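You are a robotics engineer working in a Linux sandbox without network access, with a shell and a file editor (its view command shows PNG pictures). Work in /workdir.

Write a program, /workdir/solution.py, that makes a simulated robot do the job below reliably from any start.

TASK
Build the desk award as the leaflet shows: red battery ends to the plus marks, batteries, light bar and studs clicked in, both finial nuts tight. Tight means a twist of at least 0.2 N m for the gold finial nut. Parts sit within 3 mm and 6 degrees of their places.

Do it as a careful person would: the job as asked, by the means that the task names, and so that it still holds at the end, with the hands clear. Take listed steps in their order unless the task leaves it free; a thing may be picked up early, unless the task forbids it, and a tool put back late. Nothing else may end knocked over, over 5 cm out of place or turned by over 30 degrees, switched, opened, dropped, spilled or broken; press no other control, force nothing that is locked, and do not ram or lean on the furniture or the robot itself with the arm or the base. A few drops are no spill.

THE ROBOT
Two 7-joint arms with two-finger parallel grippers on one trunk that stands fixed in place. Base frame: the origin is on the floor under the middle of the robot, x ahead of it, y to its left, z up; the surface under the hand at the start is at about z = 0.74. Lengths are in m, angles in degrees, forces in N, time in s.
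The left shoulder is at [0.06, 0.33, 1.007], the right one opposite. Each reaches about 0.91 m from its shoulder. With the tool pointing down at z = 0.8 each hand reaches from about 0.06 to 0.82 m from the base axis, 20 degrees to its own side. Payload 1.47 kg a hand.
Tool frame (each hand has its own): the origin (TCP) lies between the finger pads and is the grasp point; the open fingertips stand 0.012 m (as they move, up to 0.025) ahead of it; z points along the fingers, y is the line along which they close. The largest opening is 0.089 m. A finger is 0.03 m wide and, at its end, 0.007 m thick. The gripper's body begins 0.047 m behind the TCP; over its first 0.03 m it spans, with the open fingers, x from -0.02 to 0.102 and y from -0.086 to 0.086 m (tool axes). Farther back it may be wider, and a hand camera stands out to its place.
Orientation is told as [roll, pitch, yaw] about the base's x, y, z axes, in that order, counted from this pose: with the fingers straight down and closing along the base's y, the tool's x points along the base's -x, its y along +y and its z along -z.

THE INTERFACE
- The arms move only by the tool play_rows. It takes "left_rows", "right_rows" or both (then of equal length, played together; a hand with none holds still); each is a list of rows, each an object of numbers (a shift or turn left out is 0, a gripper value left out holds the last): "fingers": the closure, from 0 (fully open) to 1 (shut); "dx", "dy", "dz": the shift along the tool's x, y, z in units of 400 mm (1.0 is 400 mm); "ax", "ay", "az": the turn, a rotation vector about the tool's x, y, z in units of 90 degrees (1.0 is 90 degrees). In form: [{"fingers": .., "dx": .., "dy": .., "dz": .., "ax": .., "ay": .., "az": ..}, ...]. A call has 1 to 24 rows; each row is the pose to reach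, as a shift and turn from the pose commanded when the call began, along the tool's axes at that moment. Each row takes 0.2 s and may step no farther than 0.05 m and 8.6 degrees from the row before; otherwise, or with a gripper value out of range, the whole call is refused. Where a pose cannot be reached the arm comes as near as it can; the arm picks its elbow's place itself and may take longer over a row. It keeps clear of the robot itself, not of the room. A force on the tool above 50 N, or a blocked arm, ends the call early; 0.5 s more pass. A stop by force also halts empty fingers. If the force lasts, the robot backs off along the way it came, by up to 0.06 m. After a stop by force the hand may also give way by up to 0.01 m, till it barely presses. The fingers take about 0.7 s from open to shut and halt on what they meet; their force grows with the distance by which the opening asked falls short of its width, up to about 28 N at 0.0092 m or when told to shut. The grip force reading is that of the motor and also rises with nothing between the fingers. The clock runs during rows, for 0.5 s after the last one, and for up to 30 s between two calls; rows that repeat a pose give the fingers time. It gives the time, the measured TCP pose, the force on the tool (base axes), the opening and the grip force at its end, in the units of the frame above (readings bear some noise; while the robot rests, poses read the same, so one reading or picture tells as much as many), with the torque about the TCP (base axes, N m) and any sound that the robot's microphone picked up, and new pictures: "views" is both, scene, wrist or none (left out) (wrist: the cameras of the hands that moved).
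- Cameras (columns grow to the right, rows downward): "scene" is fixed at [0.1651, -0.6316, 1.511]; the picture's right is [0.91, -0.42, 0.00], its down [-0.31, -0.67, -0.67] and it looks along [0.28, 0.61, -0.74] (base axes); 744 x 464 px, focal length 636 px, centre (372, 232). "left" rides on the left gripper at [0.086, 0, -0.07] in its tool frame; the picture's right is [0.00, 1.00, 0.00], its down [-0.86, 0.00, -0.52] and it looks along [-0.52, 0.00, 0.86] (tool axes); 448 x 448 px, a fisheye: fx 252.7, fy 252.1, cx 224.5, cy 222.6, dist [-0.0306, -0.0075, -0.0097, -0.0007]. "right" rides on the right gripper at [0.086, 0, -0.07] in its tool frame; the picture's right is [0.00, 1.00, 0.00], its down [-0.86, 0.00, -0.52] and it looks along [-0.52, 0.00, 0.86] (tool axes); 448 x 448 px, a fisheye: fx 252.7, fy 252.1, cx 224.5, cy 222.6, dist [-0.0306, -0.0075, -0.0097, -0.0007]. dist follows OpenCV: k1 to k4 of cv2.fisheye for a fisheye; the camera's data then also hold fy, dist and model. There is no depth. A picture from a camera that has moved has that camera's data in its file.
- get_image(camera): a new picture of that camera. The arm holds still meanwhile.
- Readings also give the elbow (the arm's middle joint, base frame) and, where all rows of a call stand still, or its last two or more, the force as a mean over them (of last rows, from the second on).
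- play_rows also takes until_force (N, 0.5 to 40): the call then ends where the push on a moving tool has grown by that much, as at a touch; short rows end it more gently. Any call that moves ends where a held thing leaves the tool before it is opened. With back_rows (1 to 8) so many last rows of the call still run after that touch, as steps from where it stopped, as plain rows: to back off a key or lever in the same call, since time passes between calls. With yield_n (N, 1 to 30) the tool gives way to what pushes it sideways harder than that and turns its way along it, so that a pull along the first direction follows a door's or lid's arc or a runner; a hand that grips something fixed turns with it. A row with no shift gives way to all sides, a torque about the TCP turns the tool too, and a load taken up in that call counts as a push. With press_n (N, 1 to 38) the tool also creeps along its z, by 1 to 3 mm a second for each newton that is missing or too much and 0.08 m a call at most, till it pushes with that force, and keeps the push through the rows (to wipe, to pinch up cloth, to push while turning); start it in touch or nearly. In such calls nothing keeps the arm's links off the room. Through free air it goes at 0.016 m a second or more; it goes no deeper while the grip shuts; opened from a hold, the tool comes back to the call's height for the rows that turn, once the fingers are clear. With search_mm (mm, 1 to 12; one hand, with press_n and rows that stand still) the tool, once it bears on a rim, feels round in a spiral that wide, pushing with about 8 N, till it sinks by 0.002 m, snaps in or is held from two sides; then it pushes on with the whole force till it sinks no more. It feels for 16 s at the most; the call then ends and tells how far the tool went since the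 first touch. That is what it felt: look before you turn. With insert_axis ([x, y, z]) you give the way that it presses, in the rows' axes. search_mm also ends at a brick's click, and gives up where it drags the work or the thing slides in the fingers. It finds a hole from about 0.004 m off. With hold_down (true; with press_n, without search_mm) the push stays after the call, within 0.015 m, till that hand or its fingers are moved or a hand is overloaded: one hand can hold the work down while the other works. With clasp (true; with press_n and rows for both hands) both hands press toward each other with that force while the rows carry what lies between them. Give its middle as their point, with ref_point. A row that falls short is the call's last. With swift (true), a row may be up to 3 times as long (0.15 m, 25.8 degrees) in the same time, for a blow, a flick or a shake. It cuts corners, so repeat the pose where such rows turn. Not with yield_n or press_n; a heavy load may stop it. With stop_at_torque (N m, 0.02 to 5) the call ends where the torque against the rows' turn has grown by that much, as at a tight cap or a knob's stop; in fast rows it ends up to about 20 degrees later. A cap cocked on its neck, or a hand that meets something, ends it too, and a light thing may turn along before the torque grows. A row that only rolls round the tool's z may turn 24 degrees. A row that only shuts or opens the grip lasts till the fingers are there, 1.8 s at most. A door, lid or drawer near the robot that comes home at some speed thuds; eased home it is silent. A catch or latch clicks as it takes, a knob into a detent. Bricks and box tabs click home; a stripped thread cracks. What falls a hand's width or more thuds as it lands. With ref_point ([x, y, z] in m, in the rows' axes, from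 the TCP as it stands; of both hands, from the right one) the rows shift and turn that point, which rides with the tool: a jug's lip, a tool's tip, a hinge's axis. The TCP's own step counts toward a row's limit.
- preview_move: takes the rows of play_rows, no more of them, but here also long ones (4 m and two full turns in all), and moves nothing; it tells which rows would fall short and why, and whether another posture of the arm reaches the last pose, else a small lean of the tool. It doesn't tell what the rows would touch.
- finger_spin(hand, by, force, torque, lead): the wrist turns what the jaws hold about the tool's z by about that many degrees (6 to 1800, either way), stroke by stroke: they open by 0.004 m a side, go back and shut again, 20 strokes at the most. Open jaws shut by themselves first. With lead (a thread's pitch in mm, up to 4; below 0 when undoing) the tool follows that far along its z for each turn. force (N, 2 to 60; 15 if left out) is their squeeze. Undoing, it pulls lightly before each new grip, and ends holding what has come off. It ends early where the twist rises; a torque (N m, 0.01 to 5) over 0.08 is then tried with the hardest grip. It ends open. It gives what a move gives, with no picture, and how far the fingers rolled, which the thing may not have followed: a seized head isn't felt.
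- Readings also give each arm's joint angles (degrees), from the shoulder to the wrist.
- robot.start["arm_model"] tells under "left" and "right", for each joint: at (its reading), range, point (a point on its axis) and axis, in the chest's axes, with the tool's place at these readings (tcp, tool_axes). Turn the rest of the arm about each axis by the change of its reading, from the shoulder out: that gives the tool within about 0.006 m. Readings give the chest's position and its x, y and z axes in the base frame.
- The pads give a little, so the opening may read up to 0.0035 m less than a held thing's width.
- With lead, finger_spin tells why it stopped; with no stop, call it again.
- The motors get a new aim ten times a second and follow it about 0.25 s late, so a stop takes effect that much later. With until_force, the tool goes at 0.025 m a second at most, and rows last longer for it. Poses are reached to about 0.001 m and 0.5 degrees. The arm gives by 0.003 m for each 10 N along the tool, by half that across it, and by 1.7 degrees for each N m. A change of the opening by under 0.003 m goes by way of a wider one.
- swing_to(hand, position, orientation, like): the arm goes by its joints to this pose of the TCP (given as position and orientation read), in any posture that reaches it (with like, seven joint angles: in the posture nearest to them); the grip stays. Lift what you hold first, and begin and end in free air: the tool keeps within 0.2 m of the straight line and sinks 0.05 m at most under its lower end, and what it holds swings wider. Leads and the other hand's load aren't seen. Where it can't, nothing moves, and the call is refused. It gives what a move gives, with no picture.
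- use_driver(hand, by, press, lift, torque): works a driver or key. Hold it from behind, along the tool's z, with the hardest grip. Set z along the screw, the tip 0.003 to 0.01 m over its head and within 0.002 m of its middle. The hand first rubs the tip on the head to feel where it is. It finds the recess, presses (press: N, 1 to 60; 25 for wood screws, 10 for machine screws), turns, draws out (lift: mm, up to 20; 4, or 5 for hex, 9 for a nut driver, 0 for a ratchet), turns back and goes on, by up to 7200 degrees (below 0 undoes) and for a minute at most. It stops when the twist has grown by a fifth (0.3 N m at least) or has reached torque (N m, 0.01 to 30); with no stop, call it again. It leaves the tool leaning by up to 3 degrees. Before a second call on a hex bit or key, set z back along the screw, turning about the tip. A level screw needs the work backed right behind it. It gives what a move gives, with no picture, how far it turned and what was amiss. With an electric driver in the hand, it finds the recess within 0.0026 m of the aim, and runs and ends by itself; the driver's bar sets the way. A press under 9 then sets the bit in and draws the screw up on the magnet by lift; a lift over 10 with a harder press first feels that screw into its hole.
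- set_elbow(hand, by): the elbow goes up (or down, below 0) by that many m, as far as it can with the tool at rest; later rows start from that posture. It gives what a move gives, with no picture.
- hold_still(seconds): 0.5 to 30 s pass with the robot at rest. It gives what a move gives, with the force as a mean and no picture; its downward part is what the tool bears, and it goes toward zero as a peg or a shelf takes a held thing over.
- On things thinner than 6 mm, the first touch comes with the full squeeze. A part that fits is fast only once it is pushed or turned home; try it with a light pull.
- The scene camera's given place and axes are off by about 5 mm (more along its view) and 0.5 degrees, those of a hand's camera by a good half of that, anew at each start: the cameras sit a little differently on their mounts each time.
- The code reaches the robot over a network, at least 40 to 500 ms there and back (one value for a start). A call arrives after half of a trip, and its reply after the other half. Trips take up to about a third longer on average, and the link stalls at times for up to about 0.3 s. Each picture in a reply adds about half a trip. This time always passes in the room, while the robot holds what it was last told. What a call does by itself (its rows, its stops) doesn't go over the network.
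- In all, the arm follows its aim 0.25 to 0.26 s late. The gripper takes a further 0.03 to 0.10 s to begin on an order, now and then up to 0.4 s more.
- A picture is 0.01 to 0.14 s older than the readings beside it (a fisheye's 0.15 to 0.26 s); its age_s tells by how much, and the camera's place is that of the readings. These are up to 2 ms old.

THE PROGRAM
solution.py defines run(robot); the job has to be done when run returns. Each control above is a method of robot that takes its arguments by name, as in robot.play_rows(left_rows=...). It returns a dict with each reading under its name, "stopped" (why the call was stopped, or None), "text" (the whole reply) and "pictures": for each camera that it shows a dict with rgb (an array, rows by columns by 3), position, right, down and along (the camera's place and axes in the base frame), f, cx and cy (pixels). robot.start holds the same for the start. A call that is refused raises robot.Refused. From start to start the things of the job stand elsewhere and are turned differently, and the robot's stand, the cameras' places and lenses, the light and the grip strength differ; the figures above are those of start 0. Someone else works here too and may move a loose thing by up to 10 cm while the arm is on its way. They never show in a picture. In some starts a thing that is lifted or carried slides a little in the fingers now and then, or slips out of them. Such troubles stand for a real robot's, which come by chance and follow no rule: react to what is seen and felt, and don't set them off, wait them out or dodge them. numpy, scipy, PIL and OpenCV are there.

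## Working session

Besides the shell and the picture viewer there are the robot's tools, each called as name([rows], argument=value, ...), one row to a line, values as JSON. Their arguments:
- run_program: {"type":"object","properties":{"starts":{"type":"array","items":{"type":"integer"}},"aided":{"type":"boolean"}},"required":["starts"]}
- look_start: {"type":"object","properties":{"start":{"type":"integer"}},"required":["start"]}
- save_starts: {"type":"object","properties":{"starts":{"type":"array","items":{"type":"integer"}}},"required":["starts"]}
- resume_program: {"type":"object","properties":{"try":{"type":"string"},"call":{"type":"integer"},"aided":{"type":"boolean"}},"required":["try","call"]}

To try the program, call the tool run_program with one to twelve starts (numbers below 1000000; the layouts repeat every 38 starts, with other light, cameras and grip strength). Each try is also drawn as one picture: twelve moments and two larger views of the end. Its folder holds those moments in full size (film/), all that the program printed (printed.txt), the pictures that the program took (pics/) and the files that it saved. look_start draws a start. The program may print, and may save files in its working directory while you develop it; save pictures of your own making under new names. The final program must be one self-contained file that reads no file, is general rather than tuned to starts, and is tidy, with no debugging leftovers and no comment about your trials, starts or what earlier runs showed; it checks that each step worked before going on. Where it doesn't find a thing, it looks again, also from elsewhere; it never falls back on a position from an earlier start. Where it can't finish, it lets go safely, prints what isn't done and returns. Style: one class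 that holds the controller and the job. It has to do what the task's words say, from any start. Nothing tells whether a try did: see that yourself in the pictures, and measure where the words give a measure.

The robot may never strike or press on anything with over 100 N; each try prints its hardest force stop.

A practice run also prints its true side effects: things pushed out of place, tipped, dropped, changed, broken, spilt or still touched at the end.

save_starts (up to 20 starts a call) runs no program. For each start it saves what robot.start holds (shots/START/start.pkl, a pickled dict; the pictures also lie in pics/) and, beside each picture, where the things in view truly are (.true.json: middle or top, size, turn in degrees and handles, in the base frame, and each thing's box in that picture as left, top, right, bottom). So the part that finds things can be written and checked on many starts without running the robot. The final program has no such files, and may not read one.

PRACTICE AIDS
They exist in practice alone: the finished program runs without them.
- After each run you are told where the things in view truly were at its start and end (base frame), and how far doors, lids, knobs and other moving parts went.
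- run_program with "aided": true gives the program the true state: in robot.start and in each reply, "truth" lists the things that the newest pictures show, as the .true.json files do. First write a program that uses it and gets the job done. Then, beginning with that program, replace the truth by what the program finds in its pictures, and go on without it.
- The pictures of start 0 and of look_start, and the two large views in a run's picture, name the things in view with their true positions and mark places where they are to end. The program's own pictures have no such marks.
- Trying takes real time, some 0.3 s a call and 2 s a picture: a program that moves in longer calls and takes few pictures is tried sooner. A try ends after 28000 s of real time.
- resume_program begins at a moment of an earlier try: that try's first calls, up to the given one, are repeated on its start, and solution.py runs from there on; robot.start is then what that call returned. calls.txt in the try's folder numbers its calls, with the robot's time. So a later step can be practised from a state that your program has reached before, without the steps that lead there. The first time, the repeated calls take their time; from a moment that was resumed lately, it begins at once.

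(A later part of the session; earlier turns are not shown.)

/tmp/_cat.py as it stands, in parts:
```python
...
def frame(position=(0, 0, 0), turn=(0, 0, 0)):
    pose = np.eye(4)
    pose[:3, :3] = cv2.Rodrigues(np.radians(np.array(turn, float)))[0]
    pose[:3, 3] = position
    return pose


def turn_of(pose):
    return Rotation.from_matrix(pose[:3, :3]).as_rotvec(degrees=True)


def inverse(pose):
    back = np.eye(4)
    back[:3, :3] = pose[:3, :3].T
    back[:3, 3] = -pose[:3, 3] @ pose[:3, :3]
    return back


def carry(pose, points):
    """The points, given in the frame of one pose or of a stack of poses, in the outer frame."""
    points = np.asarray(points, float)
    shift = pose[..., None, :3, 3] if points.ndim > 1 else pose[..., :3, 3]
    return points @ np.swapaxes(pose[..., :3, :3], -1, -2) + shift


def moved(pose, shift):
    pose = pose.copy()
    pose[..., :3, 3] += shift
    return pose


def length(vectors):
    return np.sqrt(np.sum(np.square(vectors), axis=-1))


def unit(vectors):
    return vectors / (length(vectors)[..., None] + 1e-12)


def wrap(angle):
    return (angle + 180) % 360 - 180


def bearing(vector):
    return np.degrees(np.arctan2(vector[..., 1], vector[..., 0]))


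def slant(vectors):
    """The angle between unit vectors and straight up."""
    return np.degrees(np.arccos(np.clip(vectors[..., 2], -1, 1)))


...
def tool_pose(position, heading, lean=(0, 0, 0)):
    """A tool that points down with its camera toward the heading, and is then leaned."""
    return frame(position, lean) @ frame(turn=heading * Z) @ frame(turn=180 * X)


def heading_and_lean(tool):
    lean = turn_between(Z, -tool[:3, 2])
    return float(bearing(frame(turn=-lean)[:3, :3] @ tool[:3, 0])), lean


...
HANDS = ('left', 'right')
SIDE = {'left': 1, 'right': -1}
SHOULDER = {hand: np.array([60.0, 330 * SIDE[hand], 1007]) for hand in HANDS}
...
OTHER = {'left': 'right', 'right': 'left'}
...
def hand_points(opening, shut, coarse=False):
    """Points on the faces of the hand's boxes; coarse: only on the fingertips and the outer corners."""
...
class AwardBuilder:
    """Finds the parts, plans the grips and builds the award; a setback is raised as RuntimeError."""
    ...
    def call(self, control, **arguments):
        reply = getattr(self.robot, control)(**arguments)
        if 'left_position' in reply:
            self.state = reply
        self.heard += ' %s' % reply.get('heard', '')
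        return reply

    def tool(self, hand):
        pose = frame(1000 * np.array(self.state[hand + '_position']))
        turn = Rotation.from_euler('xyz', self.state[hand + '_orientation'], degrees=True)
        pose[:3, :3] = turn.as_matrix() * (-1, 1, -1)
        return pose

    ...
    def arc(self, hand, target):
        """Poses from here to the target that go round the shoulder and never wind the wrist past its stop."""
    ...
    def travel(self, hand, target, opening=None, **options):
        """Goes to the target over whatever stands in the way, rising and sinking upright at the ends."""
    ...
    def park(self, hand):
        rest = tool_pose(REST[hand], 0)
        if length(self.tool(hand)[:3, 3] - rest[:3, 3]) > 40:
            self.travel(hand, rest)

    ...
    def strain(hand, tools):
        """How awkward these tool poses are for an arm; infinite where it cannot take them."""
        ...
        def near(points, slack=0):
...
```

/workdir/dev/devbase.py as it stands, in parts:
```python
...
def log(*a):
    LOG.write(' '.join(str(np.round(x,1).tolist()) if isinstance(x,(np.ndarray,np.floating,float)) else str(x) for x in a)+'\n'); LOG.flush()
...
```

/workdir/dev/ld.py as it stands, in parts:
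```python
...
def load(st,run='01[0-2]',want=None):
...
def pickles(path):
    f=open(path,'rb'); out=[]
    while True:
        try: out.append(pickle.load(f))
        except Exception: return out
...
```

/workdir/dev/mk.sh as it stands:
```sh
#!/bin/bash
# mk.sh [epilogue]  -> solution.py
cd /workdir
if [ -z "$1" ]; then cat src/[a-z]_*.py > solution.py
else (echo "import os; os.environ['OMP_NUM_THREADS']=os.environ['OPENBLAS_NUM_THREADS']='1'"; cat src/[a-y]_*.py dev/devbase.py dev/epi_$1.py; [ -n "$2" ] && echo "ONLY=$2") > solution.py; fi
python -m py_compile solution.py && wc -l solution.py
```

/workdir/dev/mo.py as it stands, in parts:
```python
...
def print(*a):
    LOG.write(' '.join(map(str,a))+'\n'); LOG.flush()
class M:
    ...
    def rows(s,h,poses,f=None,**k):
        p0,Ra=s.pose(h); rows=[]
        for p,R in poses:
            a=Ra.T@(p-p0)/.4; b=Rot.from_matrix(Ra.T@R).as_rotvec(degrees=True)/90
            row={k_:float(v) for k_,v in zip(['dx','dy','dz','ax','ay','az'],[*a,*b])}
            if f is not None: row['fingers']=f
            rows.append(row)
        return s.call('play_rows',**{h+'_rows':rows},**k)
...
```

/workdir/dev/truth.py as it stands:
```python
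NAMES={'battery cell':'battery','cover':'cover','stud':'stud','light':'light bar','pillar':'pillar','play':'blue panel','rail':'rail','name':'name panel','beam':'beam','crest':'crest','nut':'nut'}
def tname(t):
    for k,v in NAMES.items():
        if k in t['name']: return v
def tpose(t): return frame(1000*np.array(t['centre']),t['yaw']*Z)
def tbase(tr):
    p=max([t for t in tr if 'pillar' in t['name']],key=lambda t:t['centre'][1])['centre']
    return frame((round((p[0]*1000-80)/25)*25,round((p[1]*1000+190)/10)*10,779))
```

```bash
cd /workdir && grep -n -m6 -i "out of reach" runs/020_start162/log.txt | cut -c1-500; echo; grep -n -m4 -i "out of reach" runs/020_start164/log.txt | cut -c1-500; echo; grep -n -m4 -i "out of reach" runs/020_start182/log.txt | cut -c1-500; echo; grep -n -m4 -i "out of reach" runs/020_start159/log.txt | cut -c1-500; python - <<'E'
import pickle
s=pickle.load(open('/workdir/shots/0/start.pkl','rb'))
import json
print(json.dumps(s['arm_model'])[:2600])
E
```

```text
37:   >> 86  right hand out of reach, approached as far as the =row 24 (row 24: the arm would meet the robot's body; short by 0.01 m and 6.0 degrees)
38:   >> 87  right hand out of reach, approached as far as the =row 1 (row 1: the arm would meet the robot's body; short by 0.011 m and 6.0 degrees)
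40:   >> 92  right hand out of reach, approached as far as the =row 23 (row 23: joint 2, 4 at its end (1 is at the shoulder); short by 0.008 m and 5.0 degrees)
41:   >> 93  right hand out of reach, approached as far as the =row 1 (row 1: joint 2, 4 at its end (1 is at the shoulder); short by 0.008 m and 5.0 degrees)
43:   >> 98  right hand out of reach, approached as far as the =row 3 (row 3: joint 2, 4 at its end (1 is at the shoulder); short by 0.022 m and 6.0 degrees)
45:   >> 103  right hand out of reach, approached as far as the =row 1 (row 1: the arm would meet the robot's body; short by 0.004 m and 1.0 degrees)

154:   >> 384  left hand out of reach, approached as far as the a=row 2 (row 2: the arm would meet the robot's body; short by 0.003 m and 0.0 degrees)
155:   >> 385  left hand out of reach, approached as far as the a=row 1 (row 1: the arm would meet the robot's body; short by 0.009 m and 0.0 degrees)
160:   >> 396  left hand out of reach, approached as far as the a=row 1 (row 1: joint 2, 4 at its end (1 is at the shoulder); short by 0.007 m and 0.0 degrees)
161:   >> 397  left hand out of reach, approached as far as the a=row 4 (row 4: the arm would meet the robot's body; short by 0.005 m and 0.0 degrees)

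164:   >> 452  right hand out of reach, approached as far as the =row 1 (row 1: the arm would meet the robot's body; short by 0.011 m and 1.0 degrees)
168:   >> 461  right hand out of reach, approached as far as the =row 1 (row 1: the arm would meet the robot's body; short by 0.012 m and 3.0 degrees)
172:   >> 468  right hand out of reach, approached as far as the =row 1 (row 1: the arm would meet the robot's body; short by 0.011 m and 4.0 degrees)

124:   >> 314  right hand out of reach, approached as far as the =row 8 (row 8: joint 1 at its end (1 is at the shoulder); short by 0.005 m and 0.0 degrees)
126:   >> 315  right hand out of reach, approached as far as the =row 1 (row 1: joint 1 at its end (1 is at the shoulder); short by 0.006 m and 0.0 degrees)
127:   >> 316  right hand out of reach, approached as far as the =row 1 (row 1: joint 1 at its end (1 is at the shoulder); short by 0.007 m and 0.0 degrees)
128:   >> 317  right hand out of reach, approached as far as the =row 1 (row 1: joint 1 at its end (1 is at the shoulder); short by 0.005 m and 1.0 degrees)
{"left": {"at": [-23.04, -14.57, 11.29, 115.88, 2.88, 78.43, 167.32], "range": [[-175.0, 175.0], [-116.0, 118.0], [-175.0, 175.0], [-3.0, 181.0], [-175.0, 175.0], [-95.0, 178.0], [-175.0, 175.0]], "point": [[0.06, 0.33, 0.0], [0.06, 0.33, 0.0], [-0.0078, 0.3012, 0.2836], [0.0421, 0.3112, 0.2965], [0.3854, 0.3845, 0.3036], [0.3854, 0.3845, 0.3036], [0.4596, 0.4012, 0.2066]], "axis": [[0.0, 0.0, -1.0], [-0.3914, 0.9202, 0.0], [0.2314, 0.0984, -0.9679], [-0.2095, 0.9766, 0.0492], [-0.9558, -0.2151, 0.2006], [-0.2196, 0.9756, -0.0001], [0.0, 0.0001, 1.0]], "slides": [false, false, false, false, false, false, false], "tcp": [0.4596, 0.4012, 0.0568], "tool_axes": [[-1.0, -0.0002, 0.0], [-0.0002, 1.0, -0.0001], [0.0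, -0.0001, -1.0]]}, "right": {"at": [36.88, -6.28, 5.17, 109.14, 0.58, 77.1, -138.13], "range": [[-175.0, 175.0], [-116.0, 118.0], [-175.0, 175.0], [-3.0, 181.0], [-175.0, 175.0], [-95.0, 178.0], [-175.0, 175.0]], "point": [[0.06, -0.33, 0.0], [0.06, -0.33, 0.0], [0.0344, -0.3492, 0.2912], [0.0731, -0.3143, 0.297], [0.334, -0.0792, 0.2961], [0.334, -0.0792, 0.2961], [0.3906, -0.0284, 0.1991]], "axis": [[0.0, 0.0, 1.0], [-0.6001, 0.7999, 0.0], [-0.0875, -0.0656, 0.994], [-0.6694, 0.7429, -0.0099], [0.7257, 0.6509, -0.2231], [-0.6677, 0.7444, 0.0], [0.0001, 0.0001, -1.0]], "slides": [false, false, false, false, false, false, false], "tcp": [0.3906, -0.0284, 0.0493], "tool_axes": [[-1.0, -0.0003, -0.0001], [-0.0003, 1.0, 0.0001], [0.0001, 0.0001, -1.0]]}}
```

```bash
cd /workdir && sed -n 28,75p runs/020_start162/log.txt | cut -c1-190; echo; sed -n 140,175p runs/020_start164/log.txt | cut -c1-190; cat dev/pv.py | head -30; sed -n 84,100p runs/020_start162/calls.txt | cut -c1-200
```

```text
  re battery d[-0.2,-0.3,-0.0] y-142 t0 s0.88 f0.78 err[0.3,-1.0,0.0] ty-143,0 v25
  plan right fit 5.2 [233.0,-259.0,756.0] > [399.0,36.0,769.0] lean [0.0,12.0] head [37.0,90.0] grip [0.0,0.0,21.0] [32, 19]
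  held w14.1 [0.2,0.0,0.1] t189 c68 v26
  gauge [-0.9,-0.3,2.1] err[-0.3,0.3,-0.3] ty-90,13 v26
  sink [0.4,-0.5,4.9] F [0.0,-0.0,-4.0] c76
   >> 77  snap
  press 12  [0.5,0.1,0.1] F [-3.0,-7.0,12.0] M [0.11,0.07] c77
  check [0.8,0.3,0.9] [0.0,-0.0,-0.0] f0.65 s0.77 TRUE[0.1,0.6,0.5] y-90 t13 v30
STEP battery -57 t213 c83 v30 cpu40
   >> 86  right hand out of reach, approached as far as the =row 24 (row 24: the arm would meet the robot's body; short by 0.01 m and 6.0 degrees)
   >> 87  right hand out of reach, approached as far as the =row 1 (row 1: the arm would meet the robot's body; short by 0.011 m and 6.0 degrees)
  SETBACK the right arm falls short t224 c87 v30
   >> 92  right hand out of reach, approached as far as the =row 23 (row 23: joint 2, 4 at its end (1 is at the shoulder); short by 0.008 m and 5.0 degrees)
   >> 93  right hand out of reach, approached as far as the =row 1 (row 1: joint 2, 4 at its end (1 is at the shoulder); short by 0.008 m and 5.0 degrees)
  SETBACK the right arm falls short t242 c93 v30
   >> 98  right hand out of reach, approached as far as the =row 3 (row 3: joint 2, 4 at its end (1 is at the shoulder); short by 0.022 m and 6.0 degrees)
  SETBACK the right arm falls short t251 c98 v30
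   >> 103  right hand out of reach, approached as far as the =row 1 (row 1: the arm would meet the robot's body; short by 0.004 m and 1.0 degrees)
  SETBACK the right arm falls short t260 c103 v30
   >> 106  right hand out of reach, approached as far as the =row 2 (row 2: the arm would meet the robot's body; short by 0.006 m and 1.0 degrees)
  SETBACK the right arm falls short t266 c106 v30
   >> 109  right hand out of reach, approached as far as the =row 4 (row 4: the arm would meet the robot's body; short by 0.024 m and 0.0 degrees)
  SETBACK the right arm falls short t272 c109 v30
   >> 112  right hand out of reach, approached as far as the =row 4 (row 4: the arm would meet the robot's body; short by 0.024 m and 0.0 degrees)
  SETBACK the right arm falls short t278 c112 v30
   >> 115  right hand out of reach, approached as far as the =row 4 (row 4: the arm would meet the robot's body; short by 0.021 m and 0.0 degrees)
  SETBACK the right arm falls short t284 c115 v30
   >> 118  right hand out of reach, approached as far as the =row 3 (row 3: the arm would meet the robot's body; short by 0.004 m and 0.0 degrees)
  SETBACK the right arm falls short t290 c118 v30
   >> 121  right hand out of reach, approached as far as the =row 4 (row 4: the arm would meet the robot's body; short by 0.022 m and 0.0 degrees)
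  SETBACK the right arm falls short t298 c121 v30
   >> 124  right hand out of reach, approached as far as the =row 4 (row 4: the arm would meet the robot's body; short by 0.024 m and 0.0 degrees)
  SETBACK the right arm falls short t304 c124 v30
   >> 127  right hand out of reach, approached as far as the =row 3 (row 3: the arm would meet the robot's body; short by 0.004 m and 0.0 degrees)
  SETBACK the right arm falls short t311 c127 v30
END 2 t322 c131 v30 cpu60

  check [-1.5,0.1,0.3] [2.0,-0.0,0.0] f0.62 s0.62 TRUE[-1.2,0.1,0.5] y-90 t0 v113
STEP rail 0 t853 c354 v113 cpu67
  re rail d[-0.3,-0.4,-0.1] y109 t0 s0.88 f0.74 err[-1.4,-0.0,0.5] ty109,0 v115
  plan left fit 1.1 [415.0,288.0,756.0] > [505.0,80.0,865.0] lean [0.0,0.0] head [-71.0,-90.0] grip [0.0,0.0,21.0] [34, 25]
  held w16.0 [-0.3,0.0,-0.1] t871 c362 v116
  gauge [0.1,0.0,-0.1] err[-0.4,0.2,-0.0] ty90,0 v116
  sink [-0.9,0.1,32.5] F [-0.0,-0.0,1.0] c369
  press 3  [-0.7,0.5,25.7] F [2.0,-1.0,-0.0] M [-0.05,-0.05] c370
  sink [-0.4,1.2,0.0] F [2.0,-1.0,1.0] c371
  check [-0.7,0.0,1.3] [-0.0,0.0,-0.0] f0.64 s0.92 TRUE[-0.2,1.1,0.5] y90 t0 v120
STEP name panel 0 t896 c375 v120 cpu68
  re name panel d[-1.7,-0.3,-0.2] y78 t108 s0.97 f0.68 err[-1.0,0.2,1.2] ty-101,106 v122
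  re name panel d[-0.4,0.2,0.3] y78 t109 s0.90 f0.74 err[-1.4,0.4,1.5] ty-101,106 v124
  plan left offer 23.6 [242.0,356.0,746.0] > [420.0,0.0,1000.0] lean [12.0,46.0] head [77.0,177.0] grip [44.0,-25.0,0.0] [39, 30]
   >> 384  left hand out of reach, approached as far as the a=row 2 (row 2: the arm would meet the robot's body; short by 0.003 m and 0.0 degrees)
   >> 385  left hand out of reach, approached as far as the a=row 1 (row 1: the arm would meet the robot's body; short by 0.009 m and 0.0 degrees)
  reach short [-0.9,-1.0,19.5] F [-0.0,1.0,-0.0] c385
  SETBACK the left arm falls short t923 c385 v124
  re name panel d[0.1,-0.1,-0.1] y78 t109 s0.89 f0.72 err[-1.3,0.3,1.4] ty-101,106 v126
  plan left offer 25.1 [242.0,356.0,746.0] > [420.0,0.0,1000.0] lean [12.0,46.0] head [77.0,177.0] grip [44.0,-25.0,0.0] [39, 30]
   >> 396  left hand out of reach, approached as far as the a=row 1 (row 1: joint 2, 4 at its end (1 is at the shoulder); short by 0.007 m and 0.0 degrees)
   >> 397  left hand out of reach, approached as far as the a=row 4 (row 4: the arm would meet the robot's body; short by 0.005 m and 0.0 degrees)
   >> 398  left hand out of reach, approached as far as the a=row 1 (row 1: the arm would meet the robot's body; short by 0.01 m and 0.0 degrees)
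  reach short [0.1,-1.3,18.8] F [0.0,-0.0,-0.0] c398
  SETBACK the left arm falls short t947 c398 v126
  re name panel d[0.2,0.2,0.3] y78 t109 s0.88 f0.74 err[-1.1,0.6,1.7] ty-101,106 v128
  plan left offer 26.6 [242.0,357.0,747.0] > [420.0,0.0,1000.0] lean [12.0,46.0] head [77.0,177.0] grip [44.0,-25.0,0.0] [39, 30]
   >> 410  left hand out of reach, approached as far as the a=row 3 (row 3: the arm would meet the robot's body; short by 0.007 m and 0.0 degrees)
   >> 411  left hand out of reach, approached as far as the a=row 1 (row 1: the arm would meet the robot's body; short by 0.009 m and 0.0 degrees)
  reach short [-0.2,-0.5,18.4] F [-1.0,-0.0,-0.0] c411
  SETBACK the left arm falls short t971 c411 v128
  re name panel d[-0.2,-0.1,-0.1] y78 t109 s0.89 f0.74 err[-1.3,0.4,1.6] ty-101,106 v130
  plan left offer 28.2 [242.0,356.0,747.0] > [420.0,0.0,1000.0] lean [12.0,46.0] head [77.0,177.0] grip [44.0,-25.0,0.0] [39, 30]
   >> 422  left hand out of reach, approached as far as the a=row 1 (row 1: joint 2, 4 at its end (1 is at the shoulder); short by 0.005 m and 0.0 degrees)
   >> 423  left hand out of reach, approached as far as the a=row 4 (row 4: the arm would meet the robot's body; short by 0.006 m and 0.0 degrees)
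   >> 424  left hand out of reach, approached as far as the a=row 1 (row 1: the arm would meet the robot's body; short by 0.009 m and 0.0 degrees)
s=open('fitbase.py').read()
exec(s[:s.index('x=np.concatenate')])
g,e=pickle.load(open('../tmp/basefit.pkl','rb'))
g.update(sd=.006,kd=.005,rtop=.915)
for i,(k,o,c) in enumerate(views):
    if i>=48 and (i-48)%3: continue
    if i<32 and i%8 not in (0,3,5,6): continue
    o=o+[g['x0'],g['y0'],0]; x=np.zeros(3)
    d=adj(c,e[k]); P,T,V=model(g,d.p-o)
    for rng in (6,4,3,2,2):
        q,n,w=search(d,P+o+x,T,rng); w=w*V*~fingers_mask(q)
        f=lambda x:((d.proj(P+o+x)-q)*n).sum(1)
        r=f(x);J=np.stack([(f(x+np.eye(3)[j]*1e-5)-r)/1e-5 for j in range(3)],1);dx=np.zeros(3)
        for it in range(5):
            rr=r+J@dx; ww=w/(1+(rr/(rng*.25))**2); dx=-np.linalg.solve((J.T*ww)@J,(J.T*ww)@r)
        x+=dx
    print(i,k,np.round(x*1000,1),round(np.median(np.abs(rr[w>.3])),2),end=' | ' if i%2==0 and i<48 else '\n')
84 216.2 s play_rows
85 217.2 s set_elbow
86 223.4 s play_rows
87 224.2 s play_rows
88 225.7 s play_rows
89 227.5 s play_rows
90 229.0 s play_rows
91 233.8 s swing_to
92 241.7 s play_rows
93 242.5 s play_rows
94 244.0 s play_rows
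95 245.9 s play_rows
96 248.3 s play_rows
97 250.2 s set_elbow
98 251.4 s play_rows
99 252.9 s play_rows
100 254.7 s play_rows
```

```bash
cd /workdir && cat > dev/t_j.py <<'E'
exec(open('/workdir/dev/ld.py').read())
for run,st,a,b_ in eval(sys.argv[1]):
    V=pickles('/workdir/runs/%03d_start%d/views.pkl'%(run,st))
    for v in V[a:b_]:
        T=v['tool']; h=v['hand']; hd,ln=heading_and_lean(T); out=T[:3,3]-SHOULDER[h]
        print(st,v['number'],v['tag'],h,'c',v['call'],T[:3,3].round(),'r%d b%d tw%d'%(length(out[:2]),bearing(out),wrap(hd-bearing(out))),ln.round(),np.round(v['joints']),'strain %.1f'%AwardBuilder.strain(h,T))
E
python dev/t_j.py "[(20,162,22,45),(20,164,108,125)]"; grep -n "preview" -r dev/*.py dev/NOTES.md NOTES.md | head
```

```text
162 22 in right c 54 [324. -68. 853.] r371 b44 tw45 [-3. -0.  0.] [  1. -10.  45. 145.   7.  44. -50.] strain 0.1
162 23 close right c 57 [ 286. -326.  833.] r226 b0 tw37 [-0. -0.  0.] [-14. -42.  20. 174.  18.  47. -49.] strain 0.2
162 24 close right c 58 [ 233. -258.  822.] r187 b22 tw15 [0. 0. 0.] [ 64. -76. -58. 178. -58.  77.  24.] strain 1.7
162 25 pick right c 67 [ 233. -258.  777.] r187 b22 tw14 [ 0. -0.  0.] [ 62. -59. -68. 180. -68.  59.  25.] strain 2.4
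162 26 hover right c 71 [395.  36. 818.] r495 b47 tw42 [ -0. -12.   0.] [ 168.  -32. -114.  125.  -56.   48.   -0.] strain 0.1
162 27 in right c 79 [396.  38. 790.] r498 b47 tw42 [ -2. -12.   0.] [ 169.  -41. -114.  123.  -66.   53.    6.] strain 0.1
162 28 in right c 80 [388.  41. 822.] r494 b48 tw41 [ -2. -12.   0.] [ 166.  -38. -109.  123.  -61.   56.    4.] strain 0.1
162 29 in right c 83 [310. -11. 893.] r405 b51 tw37 [ -2. -12.   0.] [ 171.   23. -115.  142.   14.   43.  -44.] strain 0.1
164 108 pick left c 340 [549. 331. 822.] r489 b0 tw-90 [0. 0. 0.] [ -4.  16.   4. 123.  -2.  41. -89.] strain 0.2
164 109 hover left c 342 [504.  81. 983.] r509 b-29 tw-60 [-0. -0.  0.] [ 12.   7.  18. 106.  -2.  67. -59.] strain 0.2
164 110 in left c 352 [503.  82. 863.] r508 b-29 tw-60 [-0.  0.  0.] [ 13.  15.  17. 117.  -6.  49. -57.] strain 0.2
164 111 in left c 353 [503.  81. 902.] r508 b-29 tw-60 [-0.  0.  0.] [ 13.  12.  18. 114.  -4.  55. -58.] strain 0.2
164 112 in left c 354 [580. 131. 921.] r556 b-20 tw-69 [-0.  0.  0.] [  8.  19.  14. 100.  -5.  61. -66.] strain 0.2
164 113 close left c 355 [467. 362. 838.] r408 b4 tw-75 [-0. -0.  0.] [ -8.   0.   3. 140.   0.  40. -76.] strain 0.2
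164 114 close left c 356 [416. 288. 821.] r358 b-6 tw-63 [0. 0. 0.] [ -2.  -6.   9. 151.   1.  35. -65.] strain 0.2
164 115 pick left c 361 [415. 288. 777.] r357 b-6 tw-64 [0. 0. 0.] [ -2.   2.   9. 152.  -1.  26. -63.] strain 0.2
164 116 hover left c 363 [506.  79. 934.] r511 b-29 tw-60 [0. 0. 0.] [ 11.  10.  20. 110.  -4.  60. -58.] strain 0.2
164 117 in left c 373 [504.  81. 887.] r508 b-29 tw-60 [-0.  0.  0.] [ 11.  13.  19. 115.  -5.  52. -57.] strain 0.2
164 118 in left c 374 [504.  81. 927.] r509 b-29 tw-60 [-0.  0.  0.] [ 11.  10.  20. 112.  -4.  58. -58.] strain 0.2
164 119 in left c 375 [578. 129. 946.] r555 b-21 tw-68 [-0.  0.  0.] [  7.  18.  16.  98.  -5.  65. -65.] strain 0.2
164 120 close left c 376 [324. 352. 828.] r264 b4 tw-105 [4. 2. 0.] [  -6.  -25.    3.  166.   -3.   41. -101.] strain 0.4
164 121 close left c 377 [240. 318. 813.] r180 b-3 tw-97 [4. 3. 0.] [ 18. -50. -17. 181. -21.  52. -80.] strain 1.8
164 122 close left c 379 [321. 382. 833.] r265 b11 tw66 [-7. -9.  0.] [-18. -34.   2. 173.  18.  35.  48.] strain 0.1
164 123 close left c 380 [239. 400. 818.] r192 b21 tw56 [-7. -9.  0.] [  8. -88. -70. 181. -64.  78.  86.] strain 2.4
164 124 close left c 390 [321. 386. 832.] r266 b12 tw65 [ -7. -10.   0.] [ 32. -60. -66. 170. -58.  52.  98.] strain 0.2
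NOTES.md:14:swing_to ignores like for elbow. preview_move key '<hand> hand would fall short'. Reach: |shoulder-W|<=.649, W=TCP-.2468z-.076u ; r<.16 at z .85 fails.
```

```bash
cd /workdir && cat > dev/exp_near.py <<'E'
def experiment(b):
    rng=np.random.default_rng(b.number); out=[]
    hand=HANDS[b.number%2]
    b.park(OTHER[hand])
    start=tool_pose(SHOULDER[hand]+np.array([300,0,-60]),0)
    b.travel(hand,start); b.call('set_elbow',hand=hand,by=0.3)
    log(b.state[hand+'_joint angles'])
    k=0
    while len(out)<330:
        r,br,z,tw=rng.uniform(100,280),rng.uniform(-65,65),rng.uniform(755,850),rng.uniform(-135,135)
        ln=rng.uniform(0,50)*rng.random()**.5*carry(frame(turn=rng.uniform(0,360)*Z),X)
        T=tool_pose((SHOULDER[hand]+carry(frame(turn=br*Z),r*X))*(1,1,0)+z*Z,br+tw,ln)
        along=T[:3,2]; fl=T[:3,3]-247*along-SHOULDER[hand]; fo=fl-200*Z; ah=unit(fo-(fo@along)*along); reach=length(fl-76*ah)
        if not 95<reach<200 or fl[0]<20: continue
        way=b.arc(hand,moved(T,70*Z))[1:]
        way=way[::-1][::2][::-1]+[moved(T,35*Z),T]
        here=b.tool(hand); rows=[]
        for p in way:
            s=inverse(here)@p; rows.append(dict(zip(('dx','dy','dz','ax','ay','az'),map(float,[*s[:3,3]/400,*turn_of(s)/90]))))
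        try: rep=b.robot.preview_move(**{hand+'_rows':rows})
        except b.robot.Refused as e: log('refused',str(e)[:200]); k+=1; assert k<30; continue
        rep={a:v for a,v in rep.items() if a not in('pictures','truth')}
        if len(out)<6: log(round(reach),len(rows),str({a:v for a,v in rep.items() if a!='text'})[:900])
        out.append((hand,T,len(rows),rep))
    pickle.dump(out,open('near.pkl','wb'))
E
dev/mk.sh job "None;EXP='near'"
```

```text
1845 solution.py
```

run_program(starts=[38,39], aided=true)

```text
start 38: the program ran to its end; ended at 71 s after 337 calls; force stops 0; side effects: none; picture: runs/021_start38/film.png
truly, at the start (base frame, m): maple battery cover middle [0.293, 0.403, 0.76], turned 89.0 degrees; grooved maple pillar middle [0.555, -0.06, 0.809], turned -90.0 degrees; grooved maple pillar middle [0.555, -0.13, 0.809], turned 90.0 degrees; blue play panel middle [0.549, 0.38, 0.784], turned -90.0 degrees; walnut middle rail middle [0.399, 0.365, 0.755], turned -134.0 degrees; gold name panel middle [0.48, 0.38, 0.759], turned -90.0 degrees; walnut top beam middle [0.353, 0.13, 0.756], turned -90.0 degrees; gold star crest middle [0.5, -0.2, 0.78], turned -90.0 degrees; green battery cell middle [0.255, -0.166, 0.747], turned -84.0 degrees; green battery cell middle [0.423, -0.056, 0.756], turned 24.0 degrees; green battery cell middle [0.426, -0.287, 0.747], turned 161.0 degrees; blue star stud middle [0.301, -0.226, 0.754], turned -127.0 degrees; blue star stud middle [0.534, -0.019, 0.754], turned -111.0 degrees; blue star stud middle [0.522, -0.298, 0.745], turned 18.0 degrees; gold finial nut middle [0.321, -0.289, 0.754], turned -167.0 degrees; gold finial nut middle [0.48, -0.048, 0.763], turned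 -118.0 degrees
truly, at the end (base frame, m): maple battery cover middle [0.293, 0.403, 0.76], turned 89.0 degrees; grooved maple pillar middle [0.555, -0.06, 0.809], turned -90.0 degrees; grooved maple pillar middle [0.555, -0.13, 0.809], turned 90.0 degrees; blue play panel middle [0.549, 0.38, 0.784], turned -90.0 degrees; walnut middle rail middle [0.399, 0.365, 0.755], turned -134.0 degrees; gold name panel middle [0.48, 0.38, 0.759], turned -90.0 degrees; walnut top beam middle [0.353, 0.13, 0.756], turned -90.0 degrees; gold star crest middle [0.5, -0.2, 0.78], turned -90.0 degrees; green battery cell middle [0.255, -0.166, 0.747], turned -84.0 degrees; green battery cell middle [0.423, -0.056, 0.756], turned 24.0 degrees; green battery cell middle [0.426, -0.287, 0.747], turned 161.0 degrees; blue star stud middle [0.301, -0.226, 0.754], turned -127.0 degrees; blue star stud middle [0.534, -0.019, 0.754], turned -111.0 degrees; blue star stud middle [0.522, -0.298, 0.745], turned 18.0 degrees; gold finial nut middle [0.321, -0.289, 0.754], turned -167.0 degrees; gold finial nut middle [0.48, -0.048, 0.763], turned -118.0 degrees

start 39: the program ran to its end; ended at 109 s after 337 calls; force stops 0; side effects: none; picture: runs/021_start39/film.png
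truly, at the start (base frame, m): maple battery cover middle [0.282, 0.253, 0.757], turned -99.0 degrees; grooved maple pillar middle [0.505, -0.26, 0.809], turned -90.0 degrees; grooved maple pillar middle [0.505, -0.33, 0.809], turned 90.0 degrees; blue play panel middle [0.499, 0.18, 0.784], turned -90.0 degrees; walnut middle rail middle [0.365, 0.18, 0.755], turned -90.0 degrees; gold name panel middle [0.408, 0.079, 0.759], turned -6.0 degrees; walnut top beam middle [0.303, -0.07, 0.756], turned -90.0 degrees; gold star crest middle [0.45, -0.4, 0.78], turned -90.0 degrees; green battery cell middle [0.236, 0.034, 0.756], turned -162.0 degrees; green battery cell middle [0.391, -0.293, 0.756], turned 57.0 degrees; green battery cell middle [0.453, -0.321, 0.756], turned -62.0 degrees; blue star stud middle [0.281, -0.334, 0.754], turned 77.0 degrees; blue star stud middle [0.253, -0.172, 0.754], turned -115.0 degrees; blue star stud middle [0.311, -0.477, 0.745], turned -101.0 degrees; gold finial nut middle [0.442, -0.225, 0.763], turned 39.0 degrees; gold finial nut middle [0.395, -0.453, 0.758], turned -74.0 degrees
truly, at the end (base frame, m): maple battery cover middle [0.282, 0.253, 0.757], turned -99.0 degrees; grooved maple pillar middle [0.505, -0.26, 0.809], turned -90.0 degrees; grooved maple pillar middle [0.505, -0.33, 0.809], turned 90.0 degrees; blue play panel middle [0.499, 0.18, 0.784], turned -90.0 degrees; walnut middle rail middle [0.365, 0.18, 0.755], turned -90.0 degrees; gold name panel middle [0.408, 0.079, 0.759], turned -6.0 degrees; walnut top beam middle [0.303, -0.07, 0.756], turned -90.0 degrees; gold star crest middle [0.45, -0.4, 0.78], turned -90.0 degrees; green battery cell middle [0.236, 0.034, 0.756], turned -162.0 degrees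; green battery cell middle [0.391, -0.293, 0.756], turned 57.0 degrees; green battery cell middle [0.453, -0.321, 0.756], turned -62.0 degrees; blue star stud middle [0.281, -0.334, 0.754], turned 77.0 degrees; blue star stud middle [0.253, -0.172, 0.754], turned -115.0 degrees; blue star stud middle [0.311, -0.477, 0.745], turned -101.0 degrees; gold finial nut middle [0.442, -0.225, 0.763], turned 39.0 degrees; gold finial nut middle [0.395, -0.453, 0.758], turned -74.0 degrees
```

```bash
cd /workdir && cat runs/021_start38/log.txt | cut -c1-1000 | head -9; ls runs/021_start38 runs/021_start39
```

```text
[-3.8, -33.3, 3.3, 150.2, 2.4, 63.1, -2.2]
115 5 {'stopped': None, 'every row is in reach': ''}
107 10 {'stopped': None, 'every row is in reach': ''}
105 5 {'stopped': None, 'every row is in reach': ''}
97 9 {'stopped': None, 'left hand would fall short': 'row 7, 8, 9 (row 7: joint 2, 4 at its end (1 is at the shoulder); short by 0.006 m and 3.0 degrees; another posture of the arm reaches the last pose)'}
123 9 {'stopped': None, 'every row is in reach': ''}
102 6 {'stopped': None, 'every row is in reach': ''}
END 0 t18 c7 v0 cpu2
runs/021_start38:
calls.txt
film
film.png
log.txt
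near.pkl
pics
printed.txt
solution.py
views.pkl
world.pkl

runs/021_start39:
calls.txt
film
film.png
log.txt
near.pkl
pics
printed.txt
solution.py
views.pkl
world.pkl
```

```bash
cd /workdir && cat > dev/t_near.py <<'E'
exec(open('/workdir/dev/ld.py').read())
import re
D=sum((pickle.load(open(f,'rb')) for f in glob.glob('/workdir/runs/021_start*/near.pkl')),[])
rows=[]
for hand,T,n,rep in D:
    along=T[:3,2]; fl=T[:3,3]-247*along-SHOULDER[hand]; fo=fl-200*Z; ah=unit(fo-(fo@along)*along); reach=length(fl-76*ah)
    tw=np.degrees(np.arccos(np.clip(ah@T[:3,0],-1,1)))
    txt=[v for k,v in rep.items() if 'short' in k]
    r=length((T[:3,3]-SHOULDER[hand])[:2])
    rows.append((reach,bool(txt),r,length(fl[:2]),fl[2],tw,slant(-along),(txt[0][:95] if txt else ''),n,hand,bearing(fl)*SIDE[hand],length(fl-76*ah)-0))
rows.sort()
R=np.array([r[:2] for r in rows],float)
for lo in range(95,200,8):
    m=(R[:,0]>=lo)&(R[:,0]<lo+8); print(lo,m.sum(),int(R[m,1].sum()))
for r in rows:
    if r[1] and r[0]>125: print('reach%d r%d fr%d fz%d tw%d sl%d'%(r[0],*r[2:7]),'b%d'%r[10],r[8],r[7])
E
python dev/t_near.py
```

```text
95 58 46
103 54 24
111 62 18
119 56 11
127 49 9
135 54 6
143 51 6
151 49 2
159 46 1
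167 47 1
175 46 2
183 32 5
191 47 0
199 9 0
reach125 r169 fr182 fz16 tw177 sl32 b-69 11 row 11 (row 11: joint 4, 7 at its end (1 is at the shoulder); short by 0.024 m and 0.0 degrees;
reach125 r143 fr195 fz-21 tw127 sl23 b-25 10 row 9, 10 (row 9: the arm would meet the robot's body; short by 0.019 m and 0.0 degrees; no cle
reach125 r267 fr134 fz17 tw150 sl39 b28 9 row 7, 8, 9 (row 7: joint 2, 4 at its end (1 is at the shoulder); short by 0.006 m and 6.0 degr
reach126 r205 fr89 fz6 tw142 sl29 b-19 11 row 8, 9, 10, 11 (row 8: joint 2, 4 at its end (1 is at the shoulder); short by 0.014 m and 11.
reach127 r118 fr177 fz39 tw76 sl26 b7 9 row 7, 8, 9 (row 7: the arm would meet the robot's body; short by 0.015 m and 6.0 degrees; no c
reach128 r112 fr182 fz27 tw179 sl27 b-26 17 row 14, 15, 16, 17 (row 14: the arm would meet the robot's body; short by 0.015 m and 324.0 deg
reach130 r121 fr188 fz30 tw76 sl23 b-31 8 row 6, 7, 8 (row 6: the arm would meet the robot's body; short by 0.028 m and 7.0 degrees; no c
reach132 r239 fr109 fz-12 tw18 sl34 b-33 12 row 8, 9, 10, 11, 12 (row 8: joint 2, 4 at its end (1 is at the shoulder); short by 0.004 m and
reach133 r144 fr177 fz38 tw51 sl35 b-82 15 row 13, 14, 15 (row 13: the arm would meet the robot's body; short by 0.011 m and 9.0 degrees; 
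reach133 r142 fr173 fz78 tw108 sl9 b25 8 row 8 (row 8: the arm would meet the robot's body; short by 0.034 m and 0.0 degrees; another po
reach134 r111 fr200 fz9 tw89 sl21 b-56 7 row 5, 6, 7 (row 5: the arm would meet the robot's body; short by 0.021 m and 3.0 degrees; no c
reach134 r248 fr186 fz-38 tw172 sl36 b-10 14 row 13, 14 (row 13: joint 4, 7 at its end (1 is at the shoulder); short by 0.033 m and 0.0 degr
reach134 r144 fr194 fz43 tw116 sl13 b-60 15 row 13, 14, 15 (row 13: the arm would meet the robot's body; short by 0.008 m and 157.0 degrees
reach136 r217 fr86 fz33 tw95 sl33 b12 6 row 4, 5, 6 (row 4: joint 2, 4 at its end (1 is at the shoulder); short by 0.018 m and 7.0 degr
reach136 r115 fr183 fz56 tw115 sl17 b1 11 row 9, 10, 11 (row 9: the arm would meet the robot's body; short by 0.01 m and 6.0 degrees; no 
reach136 r266 fr139 fz-55 tw150 sl40 b8 14 row 11, 12, 13, 14 (row 11: the arm would meet the robot's body; short by 0.017 m and 12.0 degr
reach137 r100 fr180 fz26 tw83 sl38 b5 10 row 8, 9, 10 (row 8: the arm would meet the robot's body; short by 0.016 m and 5.0 degrees; ano
reach139 r122 fr199 fz-1 tw177 sl34 b6 16 row 14, 15, 16 (row 14: the arm would meet the robot's body; short by 0.004 m and 3.0 degrees; 
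reach139 r120 fr184 fz64 tw106 sl14 b-27 12 row 10, 11, 12 (row 10: the arm would meet the robot's body; short by 0.009 m and 7.0 degrees; 
reach143 r106 fr210 fz-25 tw67 sl28 b-31 7 row 5, 6, 7 (row 5: the arm would meet the robot's body; short by 0.021 m and 4.0 degrees; no c
reach144 r122 fr186 fz68 tw68 sl16 b24 7 row 5, 6, 7 (row 5: the arm would meet the robot's body; short by 0.011 m and 3.0 degrees; no c
reach146 r228 fr83 fz1 tw79 sl36 b-25 12 row 8, 9, 10, 11, 12 (row 8: joint 2, 4 at its end (1 is at the shoulder); short by 0.007 m and
reach146 r208 fr215 fz33 tw152 sl12 b-48 16 row 15, 16 (row 15: the arm would meet the robot's body; short by 0.016 m and 0.0 degrees; anot
reach148 r150 fr208 fz-19 tw168 sl40 b-6 17 row 15 (row 15: the arm would meet the robot's body; short by 0.014 m and 314.0 degrees; anothe
reach148 r116 fr202 fz39 tw84 sl21 b68 7 row 5, 6, 7 (row 5: the arm would meet the robot's body; short by 0.011 m and 1.0 degrees; no c
reach151 r116 fr210 fz25 tw95 sl24 b20 9 row 7, 8, 9 (row 7: the arm would meet the robot's body; short by 0.005 m and 2.0 degrees; no c
reach154 r189 fr200 fz78 tw100 sl16 b73 16 row 14, 15, 16 (row 14: joint 2, 7 at its end (1 is at the shoulder); short by 0.001 m and 4.0 
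reach166 r243 fr240 fz-3 tw57 sl11 b-74 7 row 7 (row 7: the arm would meet the robot's body; short by 0.006 m and 0.0 degrees; no clear p
reach174 r122 fr239 fz-14 tw87 sl28 b-33 8 row 7, 8 (row 7: the arm would meet the robot's body; short by 0.025 m and 0.0 degrees; no clea
reach179 r105 fr234 fz16 tw147 sl32 b-22 16 row 15, 16 (row 15: the arm would meet the robot's body; short by 0.03 m and 0.0 degrees; no cl
reach181 r127 fr243 fz-37 tw29 sl36 b27 7 row 7 (row 7: the arm would meet the robot's body; short by 0.015 m and 0.0 degrees; no clear p
reach183 r109 fr246 fz-35 tw24 sl34 b32 9 row 9 (row 9: the arm would meet the robot's body; short by 0.026 m and 0.0 degrees; no clear p
reach186 r105 fr242 fz-51 tw107 sl43 b25 14 row 12, 13, 14 (row 12: the arm would meet the robot's body; short by 0.014 m and 7.0 degrees; 
reach190 r119 fr251 fz-29 tw86 sl36 b3 11 row 10, 11 (row 10: the arm would meet the robot's body; short by 0.034 m and 1.0 degrees; no c
reach190 r117 fr248 fz-29 tw152 sl42 b42 12 row 10, 11, 12 (row 10: the arm would meet the robot's body; short by 0.007 m and 4.0 degrees; 
reach190 r124 fr254 fz-40 tw87 sl34 b-14 10 row 10 (row 10: the arm would meet the robot's body; short by 0.028 m and 0.0 degrees; no clear
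```

```bash
cd /workdir && cat >> dev/t_near.py <<'E'
print('-----')
for rm,tm,fm in((100,0,0),(120,130,120),(128,135,120),(135,130,120),(140,130,120),(145,135,120)):
    ok=[r for r in rows if r[0]>rm and r[2]>tm and r[3]>fm and r[5]<138]
    print(rm,tm,fm,len(ok),sum(r[1] for r in ok))
for r in rows:
    if r[1] and r[0]>110 and r[2]>130 and r[3]>120 and r[5]<138: print('reach%d r%d fr%d fz%d tw%d sl%d'%(r[0],*r[2:7]),'b%d'%r[10],r[8],r[7][:70])
E
python dev/t_near.py | sed -n '/-----/,$p'; python dev/t_why.py "[(20,162,29,2)]"; cat dev/t_plan2.py dev/par.sh
```

```text
-----
100 0 0 582 76
120 130 120 420 9
128 135 120 369 5
135 130 120 339 2
140 130 120 313 2
145 135 120 285 2
reach111 r144 fr173 fz26 tw108 sl20 b-47 7 row 7 (row 7: the arm would meet the robot's body; short by 0.004 m an
reach113 r137 fr167 fz40 tw70 sl20 b34 12 row 10, 11, 12 (row 10: the arm would meet the robot's body; short by 
reach113 r235 fr163 fz-21 tw79 sl23 b-3 12 row 10, 11, 12 (row 10: joint 4 at its end (1 is at the shoulder); sho
reach115 r146 fr147 fz62 tw127 sl27 b-37 9 row 7, 8, 9 (row 7: the arm would meet the robot's body; short by 0.01
reach116 r253 fr154 fz-14 tw12 sl26 b-22 8 row 6, 7, 8 (row 6: joint 4 at its end (1 is at the shoulder); short b
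reach116 r257 fr151 fz22 tw7 sl33 b-9 7 row 6, 7 (row 6: joint 2, 4 at its end (1 is at the shoulder); short b
reach116 r139 fr179 fz26 tw81 sl18 b4 10 row 10 (row 10: the arm would meet the robot's body; short by 0.026 m 
reach117 r243 fr123 fz-28 tw135 sl37 b32 13 row 9, 10, 11, 12, 13 (row 9: joint 2, 4 at its end (1 is at the shoul
reach119 r144 fr191 fz-15 tw7 sl18 b30 6 row 6 (row 6: the arm would meet the robot's body; short by 0.007 m an
reach121 r133 fr194 fz-9 tw75 sl14 b-8 9 row 9 (row 9: the arm would meet the robot's body; short by 0.034 m an
reach121 r271 fr157 fz-21 tw130 sl28 b1 10 row 8, 9, 10 (row 8: joint 4 at its end (1 is at the shoulder); short 
reach123 r141 fr179 fz49 tw97 sl15 b-38 12 row 11, 12 (row 11: the arm would meet the robot's body; short by 0.02
reach125 r143 fr195 fz-21 tw127 sl23 b-25 10 row 9, 10 (row 9: the arm would meet the robot's body; short by 0.019 
reach133 r144 fr177 fz38 tw51 sl35 b-82 15 row 13, 14, 15 (row 13: the arm would meet the robot's body; short by 
reach133 r142 fr173 fz78 tw108 sl9 b25 8 row 8 (row 8: the arm would meet the robot's body; short by 0.034 m an
reach134 r144 fr194 fz43 tw116 sl13 b-60 15 row 13, 14, 15 (row 13: the arm would meet the robot's body; short by 
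reach154 r189 fr200 fz78 tw100 sl16 b73 16 row 14, 15, 16 (row 14: joint 2, 7 at its end (1 is at the shoulder); 
reach166 r243 fr240 fz-3 tw57 sl11 b-74 7 row 7 (row 7: the arm would meet the robot's body; short by 0.006 m an
== 162 battery [-222. -305.  -30.] [ 203. -325.  749.] up [0.2  0.08 0.98] x [-0.24  0.97 -0.03]
162 left src [0, 8, 15, 30, 45, 60, 75, 90, 105, 120, 135, 150, 165, 180] rest [0, 8, 15, 30, 45, 60] both 22 6.7
    [ 0.  6. 21.] 5.0 0.3 (inf, None) (0, 59) 1.0
    [ 0. 11. 19.] 4.7 0.0 (inf, None) (0, 59) 1.0
    [ 0.  6. 21.] 5.5 0.3 (inf, None) (0.8, 59) 1.0
162 right src [0, 8, 15, 30, 45, 60, 75, 90, 105, 120, 135, 150, 165, 180] rest [0, 8, 15, 30, 45, 60] both 18 2.7
    [ 0.  6. 21.] 1.0 0.3 (inf, None) (0, 59) 1.0
    [ 0. 11. 19.] 0.8 0.0 (inf, None) (0, 59) 1.0
    [ 0.  8. 20.] 0.9 0.1 (inf, None) (0, 59) 1.0
plan ('right', 'rest', np.float64(15.7), array([250.,   0., 756.]), array([0., 0., 1.])) 1.1s
exec(open('/workdir/dev/ld.py').read())
def setup(st):
    b=builder(); b.base.pose=CAL[st][0].copy(); b.blame={}
    b.loose=[SimpleNamespace(name=n,solid=b.kit[n].solid,pose=p) for n,p in pickle.load(open('/workdir/tmp/fine%d.pkl'%st,'rb'))]; return b
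def lean(p): return [int(slant(-(q@p.grip)[:3,2])) for q in p.poses]
def simulate(st,until=None):
    b=setup(st); out=['%d L%d'%(st,st%38)]; t0=time.time()
    for k,step in enumerate(STEPS):
        if k==until: return b
        parts=[p for p in b.loose if p.name==step[0]]
        for _ in range(3):
            p=b.plan(step,parts)
            if not p: out.append('NONE %d %s %s'%(k,step[0],[(q.pose[:3,3].round().astype(int).tolist(),int(slant(q.pose[:3,2]))) for q in parts])); part=parts[0]; break
            part=p.part; kind=p.stops[1].kind
            if kind!='fit' or p.cost>11: out.append('%s %s %s %.0f%s'%(kind,step[0],p.hand[0],p.cost,lean(p)))
            if kind=='fit': break
            if kind=='offer':
                b.forget(part); p=b.plan_taking(p); b.loose.append(part); out.append('take %s'%(p and '%.0f%s'%(p.cost,lean(p))))
                if not p: break
            part.pose=b.settled(part,p.poses[1])
        b.forget(part); part.pose=b.goal(step); b.placed.append(part)
    if until is None: print(' | '.join(out).replace(', ',','),'%.0fs'%(time.time()-t0),flush=True)
if __name__=='__main__':
    for st in eval(sys.argv[1]): simulate(st)
#!/bin/bash
# par.sh script a b : runs starts a..b-1 on two processes
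timeout 560 python $1 "range($2,$3,2)" $4 > /workdir/tmp/o1.txt 2>&1 &
timeout 560 python $1 "range($2+1,$3,2)" $4 > /workdir/tmp/o2.txt 2>&1; wait
cat /workdir/tmp/o1.txt /workdir/tmp/o2.txt | cut -c1-420
```

```bash
cd /workdir && cat > dev/t_near2.py <<'E'
exec(open('/workdir/dev/ld.py').read())
D=sum((pickle.load(open(f,'rb')) for f in glob.glob('/workdir/runs/021_start*/near.pkl')),[])
A=[]
for hand,T,n,rep in D:
    along=T[:3,2]; fl=T[:3,3]-247*along-SHOULDER[hand]; fo=fl-200*Z; ah=unit(fo-(fo@along)*along); reach=length(fl-76*ah)
    tw=np.degrees(np.arccos(np.clip(ah@T[:3,0],-1,1)))
    txt=[v for k,v in rep.items() if 'short' in k]
    if reach<128 or tw>138 or length(fl[:2])<120: continue
    rr=lambda P:length((carry(T,np.array(P,float))-SHOULDER[hand])[:,:2]).min()
    A.append((bool(txt),rr(hand_points(89,89)),rr([(0,0,0)]),rr([(0,45,0),(0,-45,0)]),rr([(0,0,-50)]),rr([(0,60,-50),(0,-60,-50)]),rr([(0,0,-100)]),reach))
A=np.array(A,float)
for k in range(1,8):
    print(k,np.sort(A[A[:,0]>0,k]).round().astype(int).tolist(),'ok:',np.sort(A[A[:,0]==0,k])[:14].round().astype(int).tolist())
E
python dev/t_near2.py
```

```text
1 [46, 47, 49, 50, 50, 51, 51, 51, 52, 53, 56, 62, 69, 69, 71, 71, 72, 85, 109, 163] ok: [62, 73, 74, 74, 74, 74, 75, 75, 75, 75, 76, 77, 78, 78]
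2 [101, 105, 107, 110, 111, 116, 117, 117, 119, 121, 121, 122, 123, 125, 128, 142, 144, 145, 190, 243] ok: [109, 115, 119, 127, 128, 129, 130, 130, 131, 132, 132, 135, 136, 139]
3 [65, 69, 71, 74, 76, 79, 80, 80, 82, 83, 88, 89, 89, 92, 94, 98, 106, 115, 157, 220] ok: [91, 91, 92, 93, 95, 95, 97, 101, 101, 108, 110, 111, 114, 115]
4 [104, 126, 127, 129, 129, 132, 133, 134, 135, 135, 137, 141, 144, 146, 147, 148, 150, 154, 190, 242] ok: [129, 132, 135, 136, 137, 143, 145, 145, 147, 152, 153, 153, 155, 156]
5 [71, 73, 75, 76, 78, 79, 80, 80, 81, 84, 84, 90, 93, 99, 100, 103, 114, 118, 144, 210] ok: [91, 96, 99, 100, 101, 101, 103, 106, 106, 107, 109, 110, 110, 111]
6 [117, 143, 143, 144, 146, 147, 147, 148, 151, 153, 153, 155, 164, 164, 169, 170, 170, 175, 191, 241] ok: [144, 144, 149, 153, 154, 155, 157, 159, 159, 162, 163, 163, 167, 168]
7 [131, 133, 133, 134, 134, 136, 137, 140, 143, 144, 148, 152, 154, 166, 174, 181, 184, 186, 190, 191] ok: [128, 128, 128, 129, 129, 129, 129, 130, 130, 130, 130, 131, 131, 131]
```

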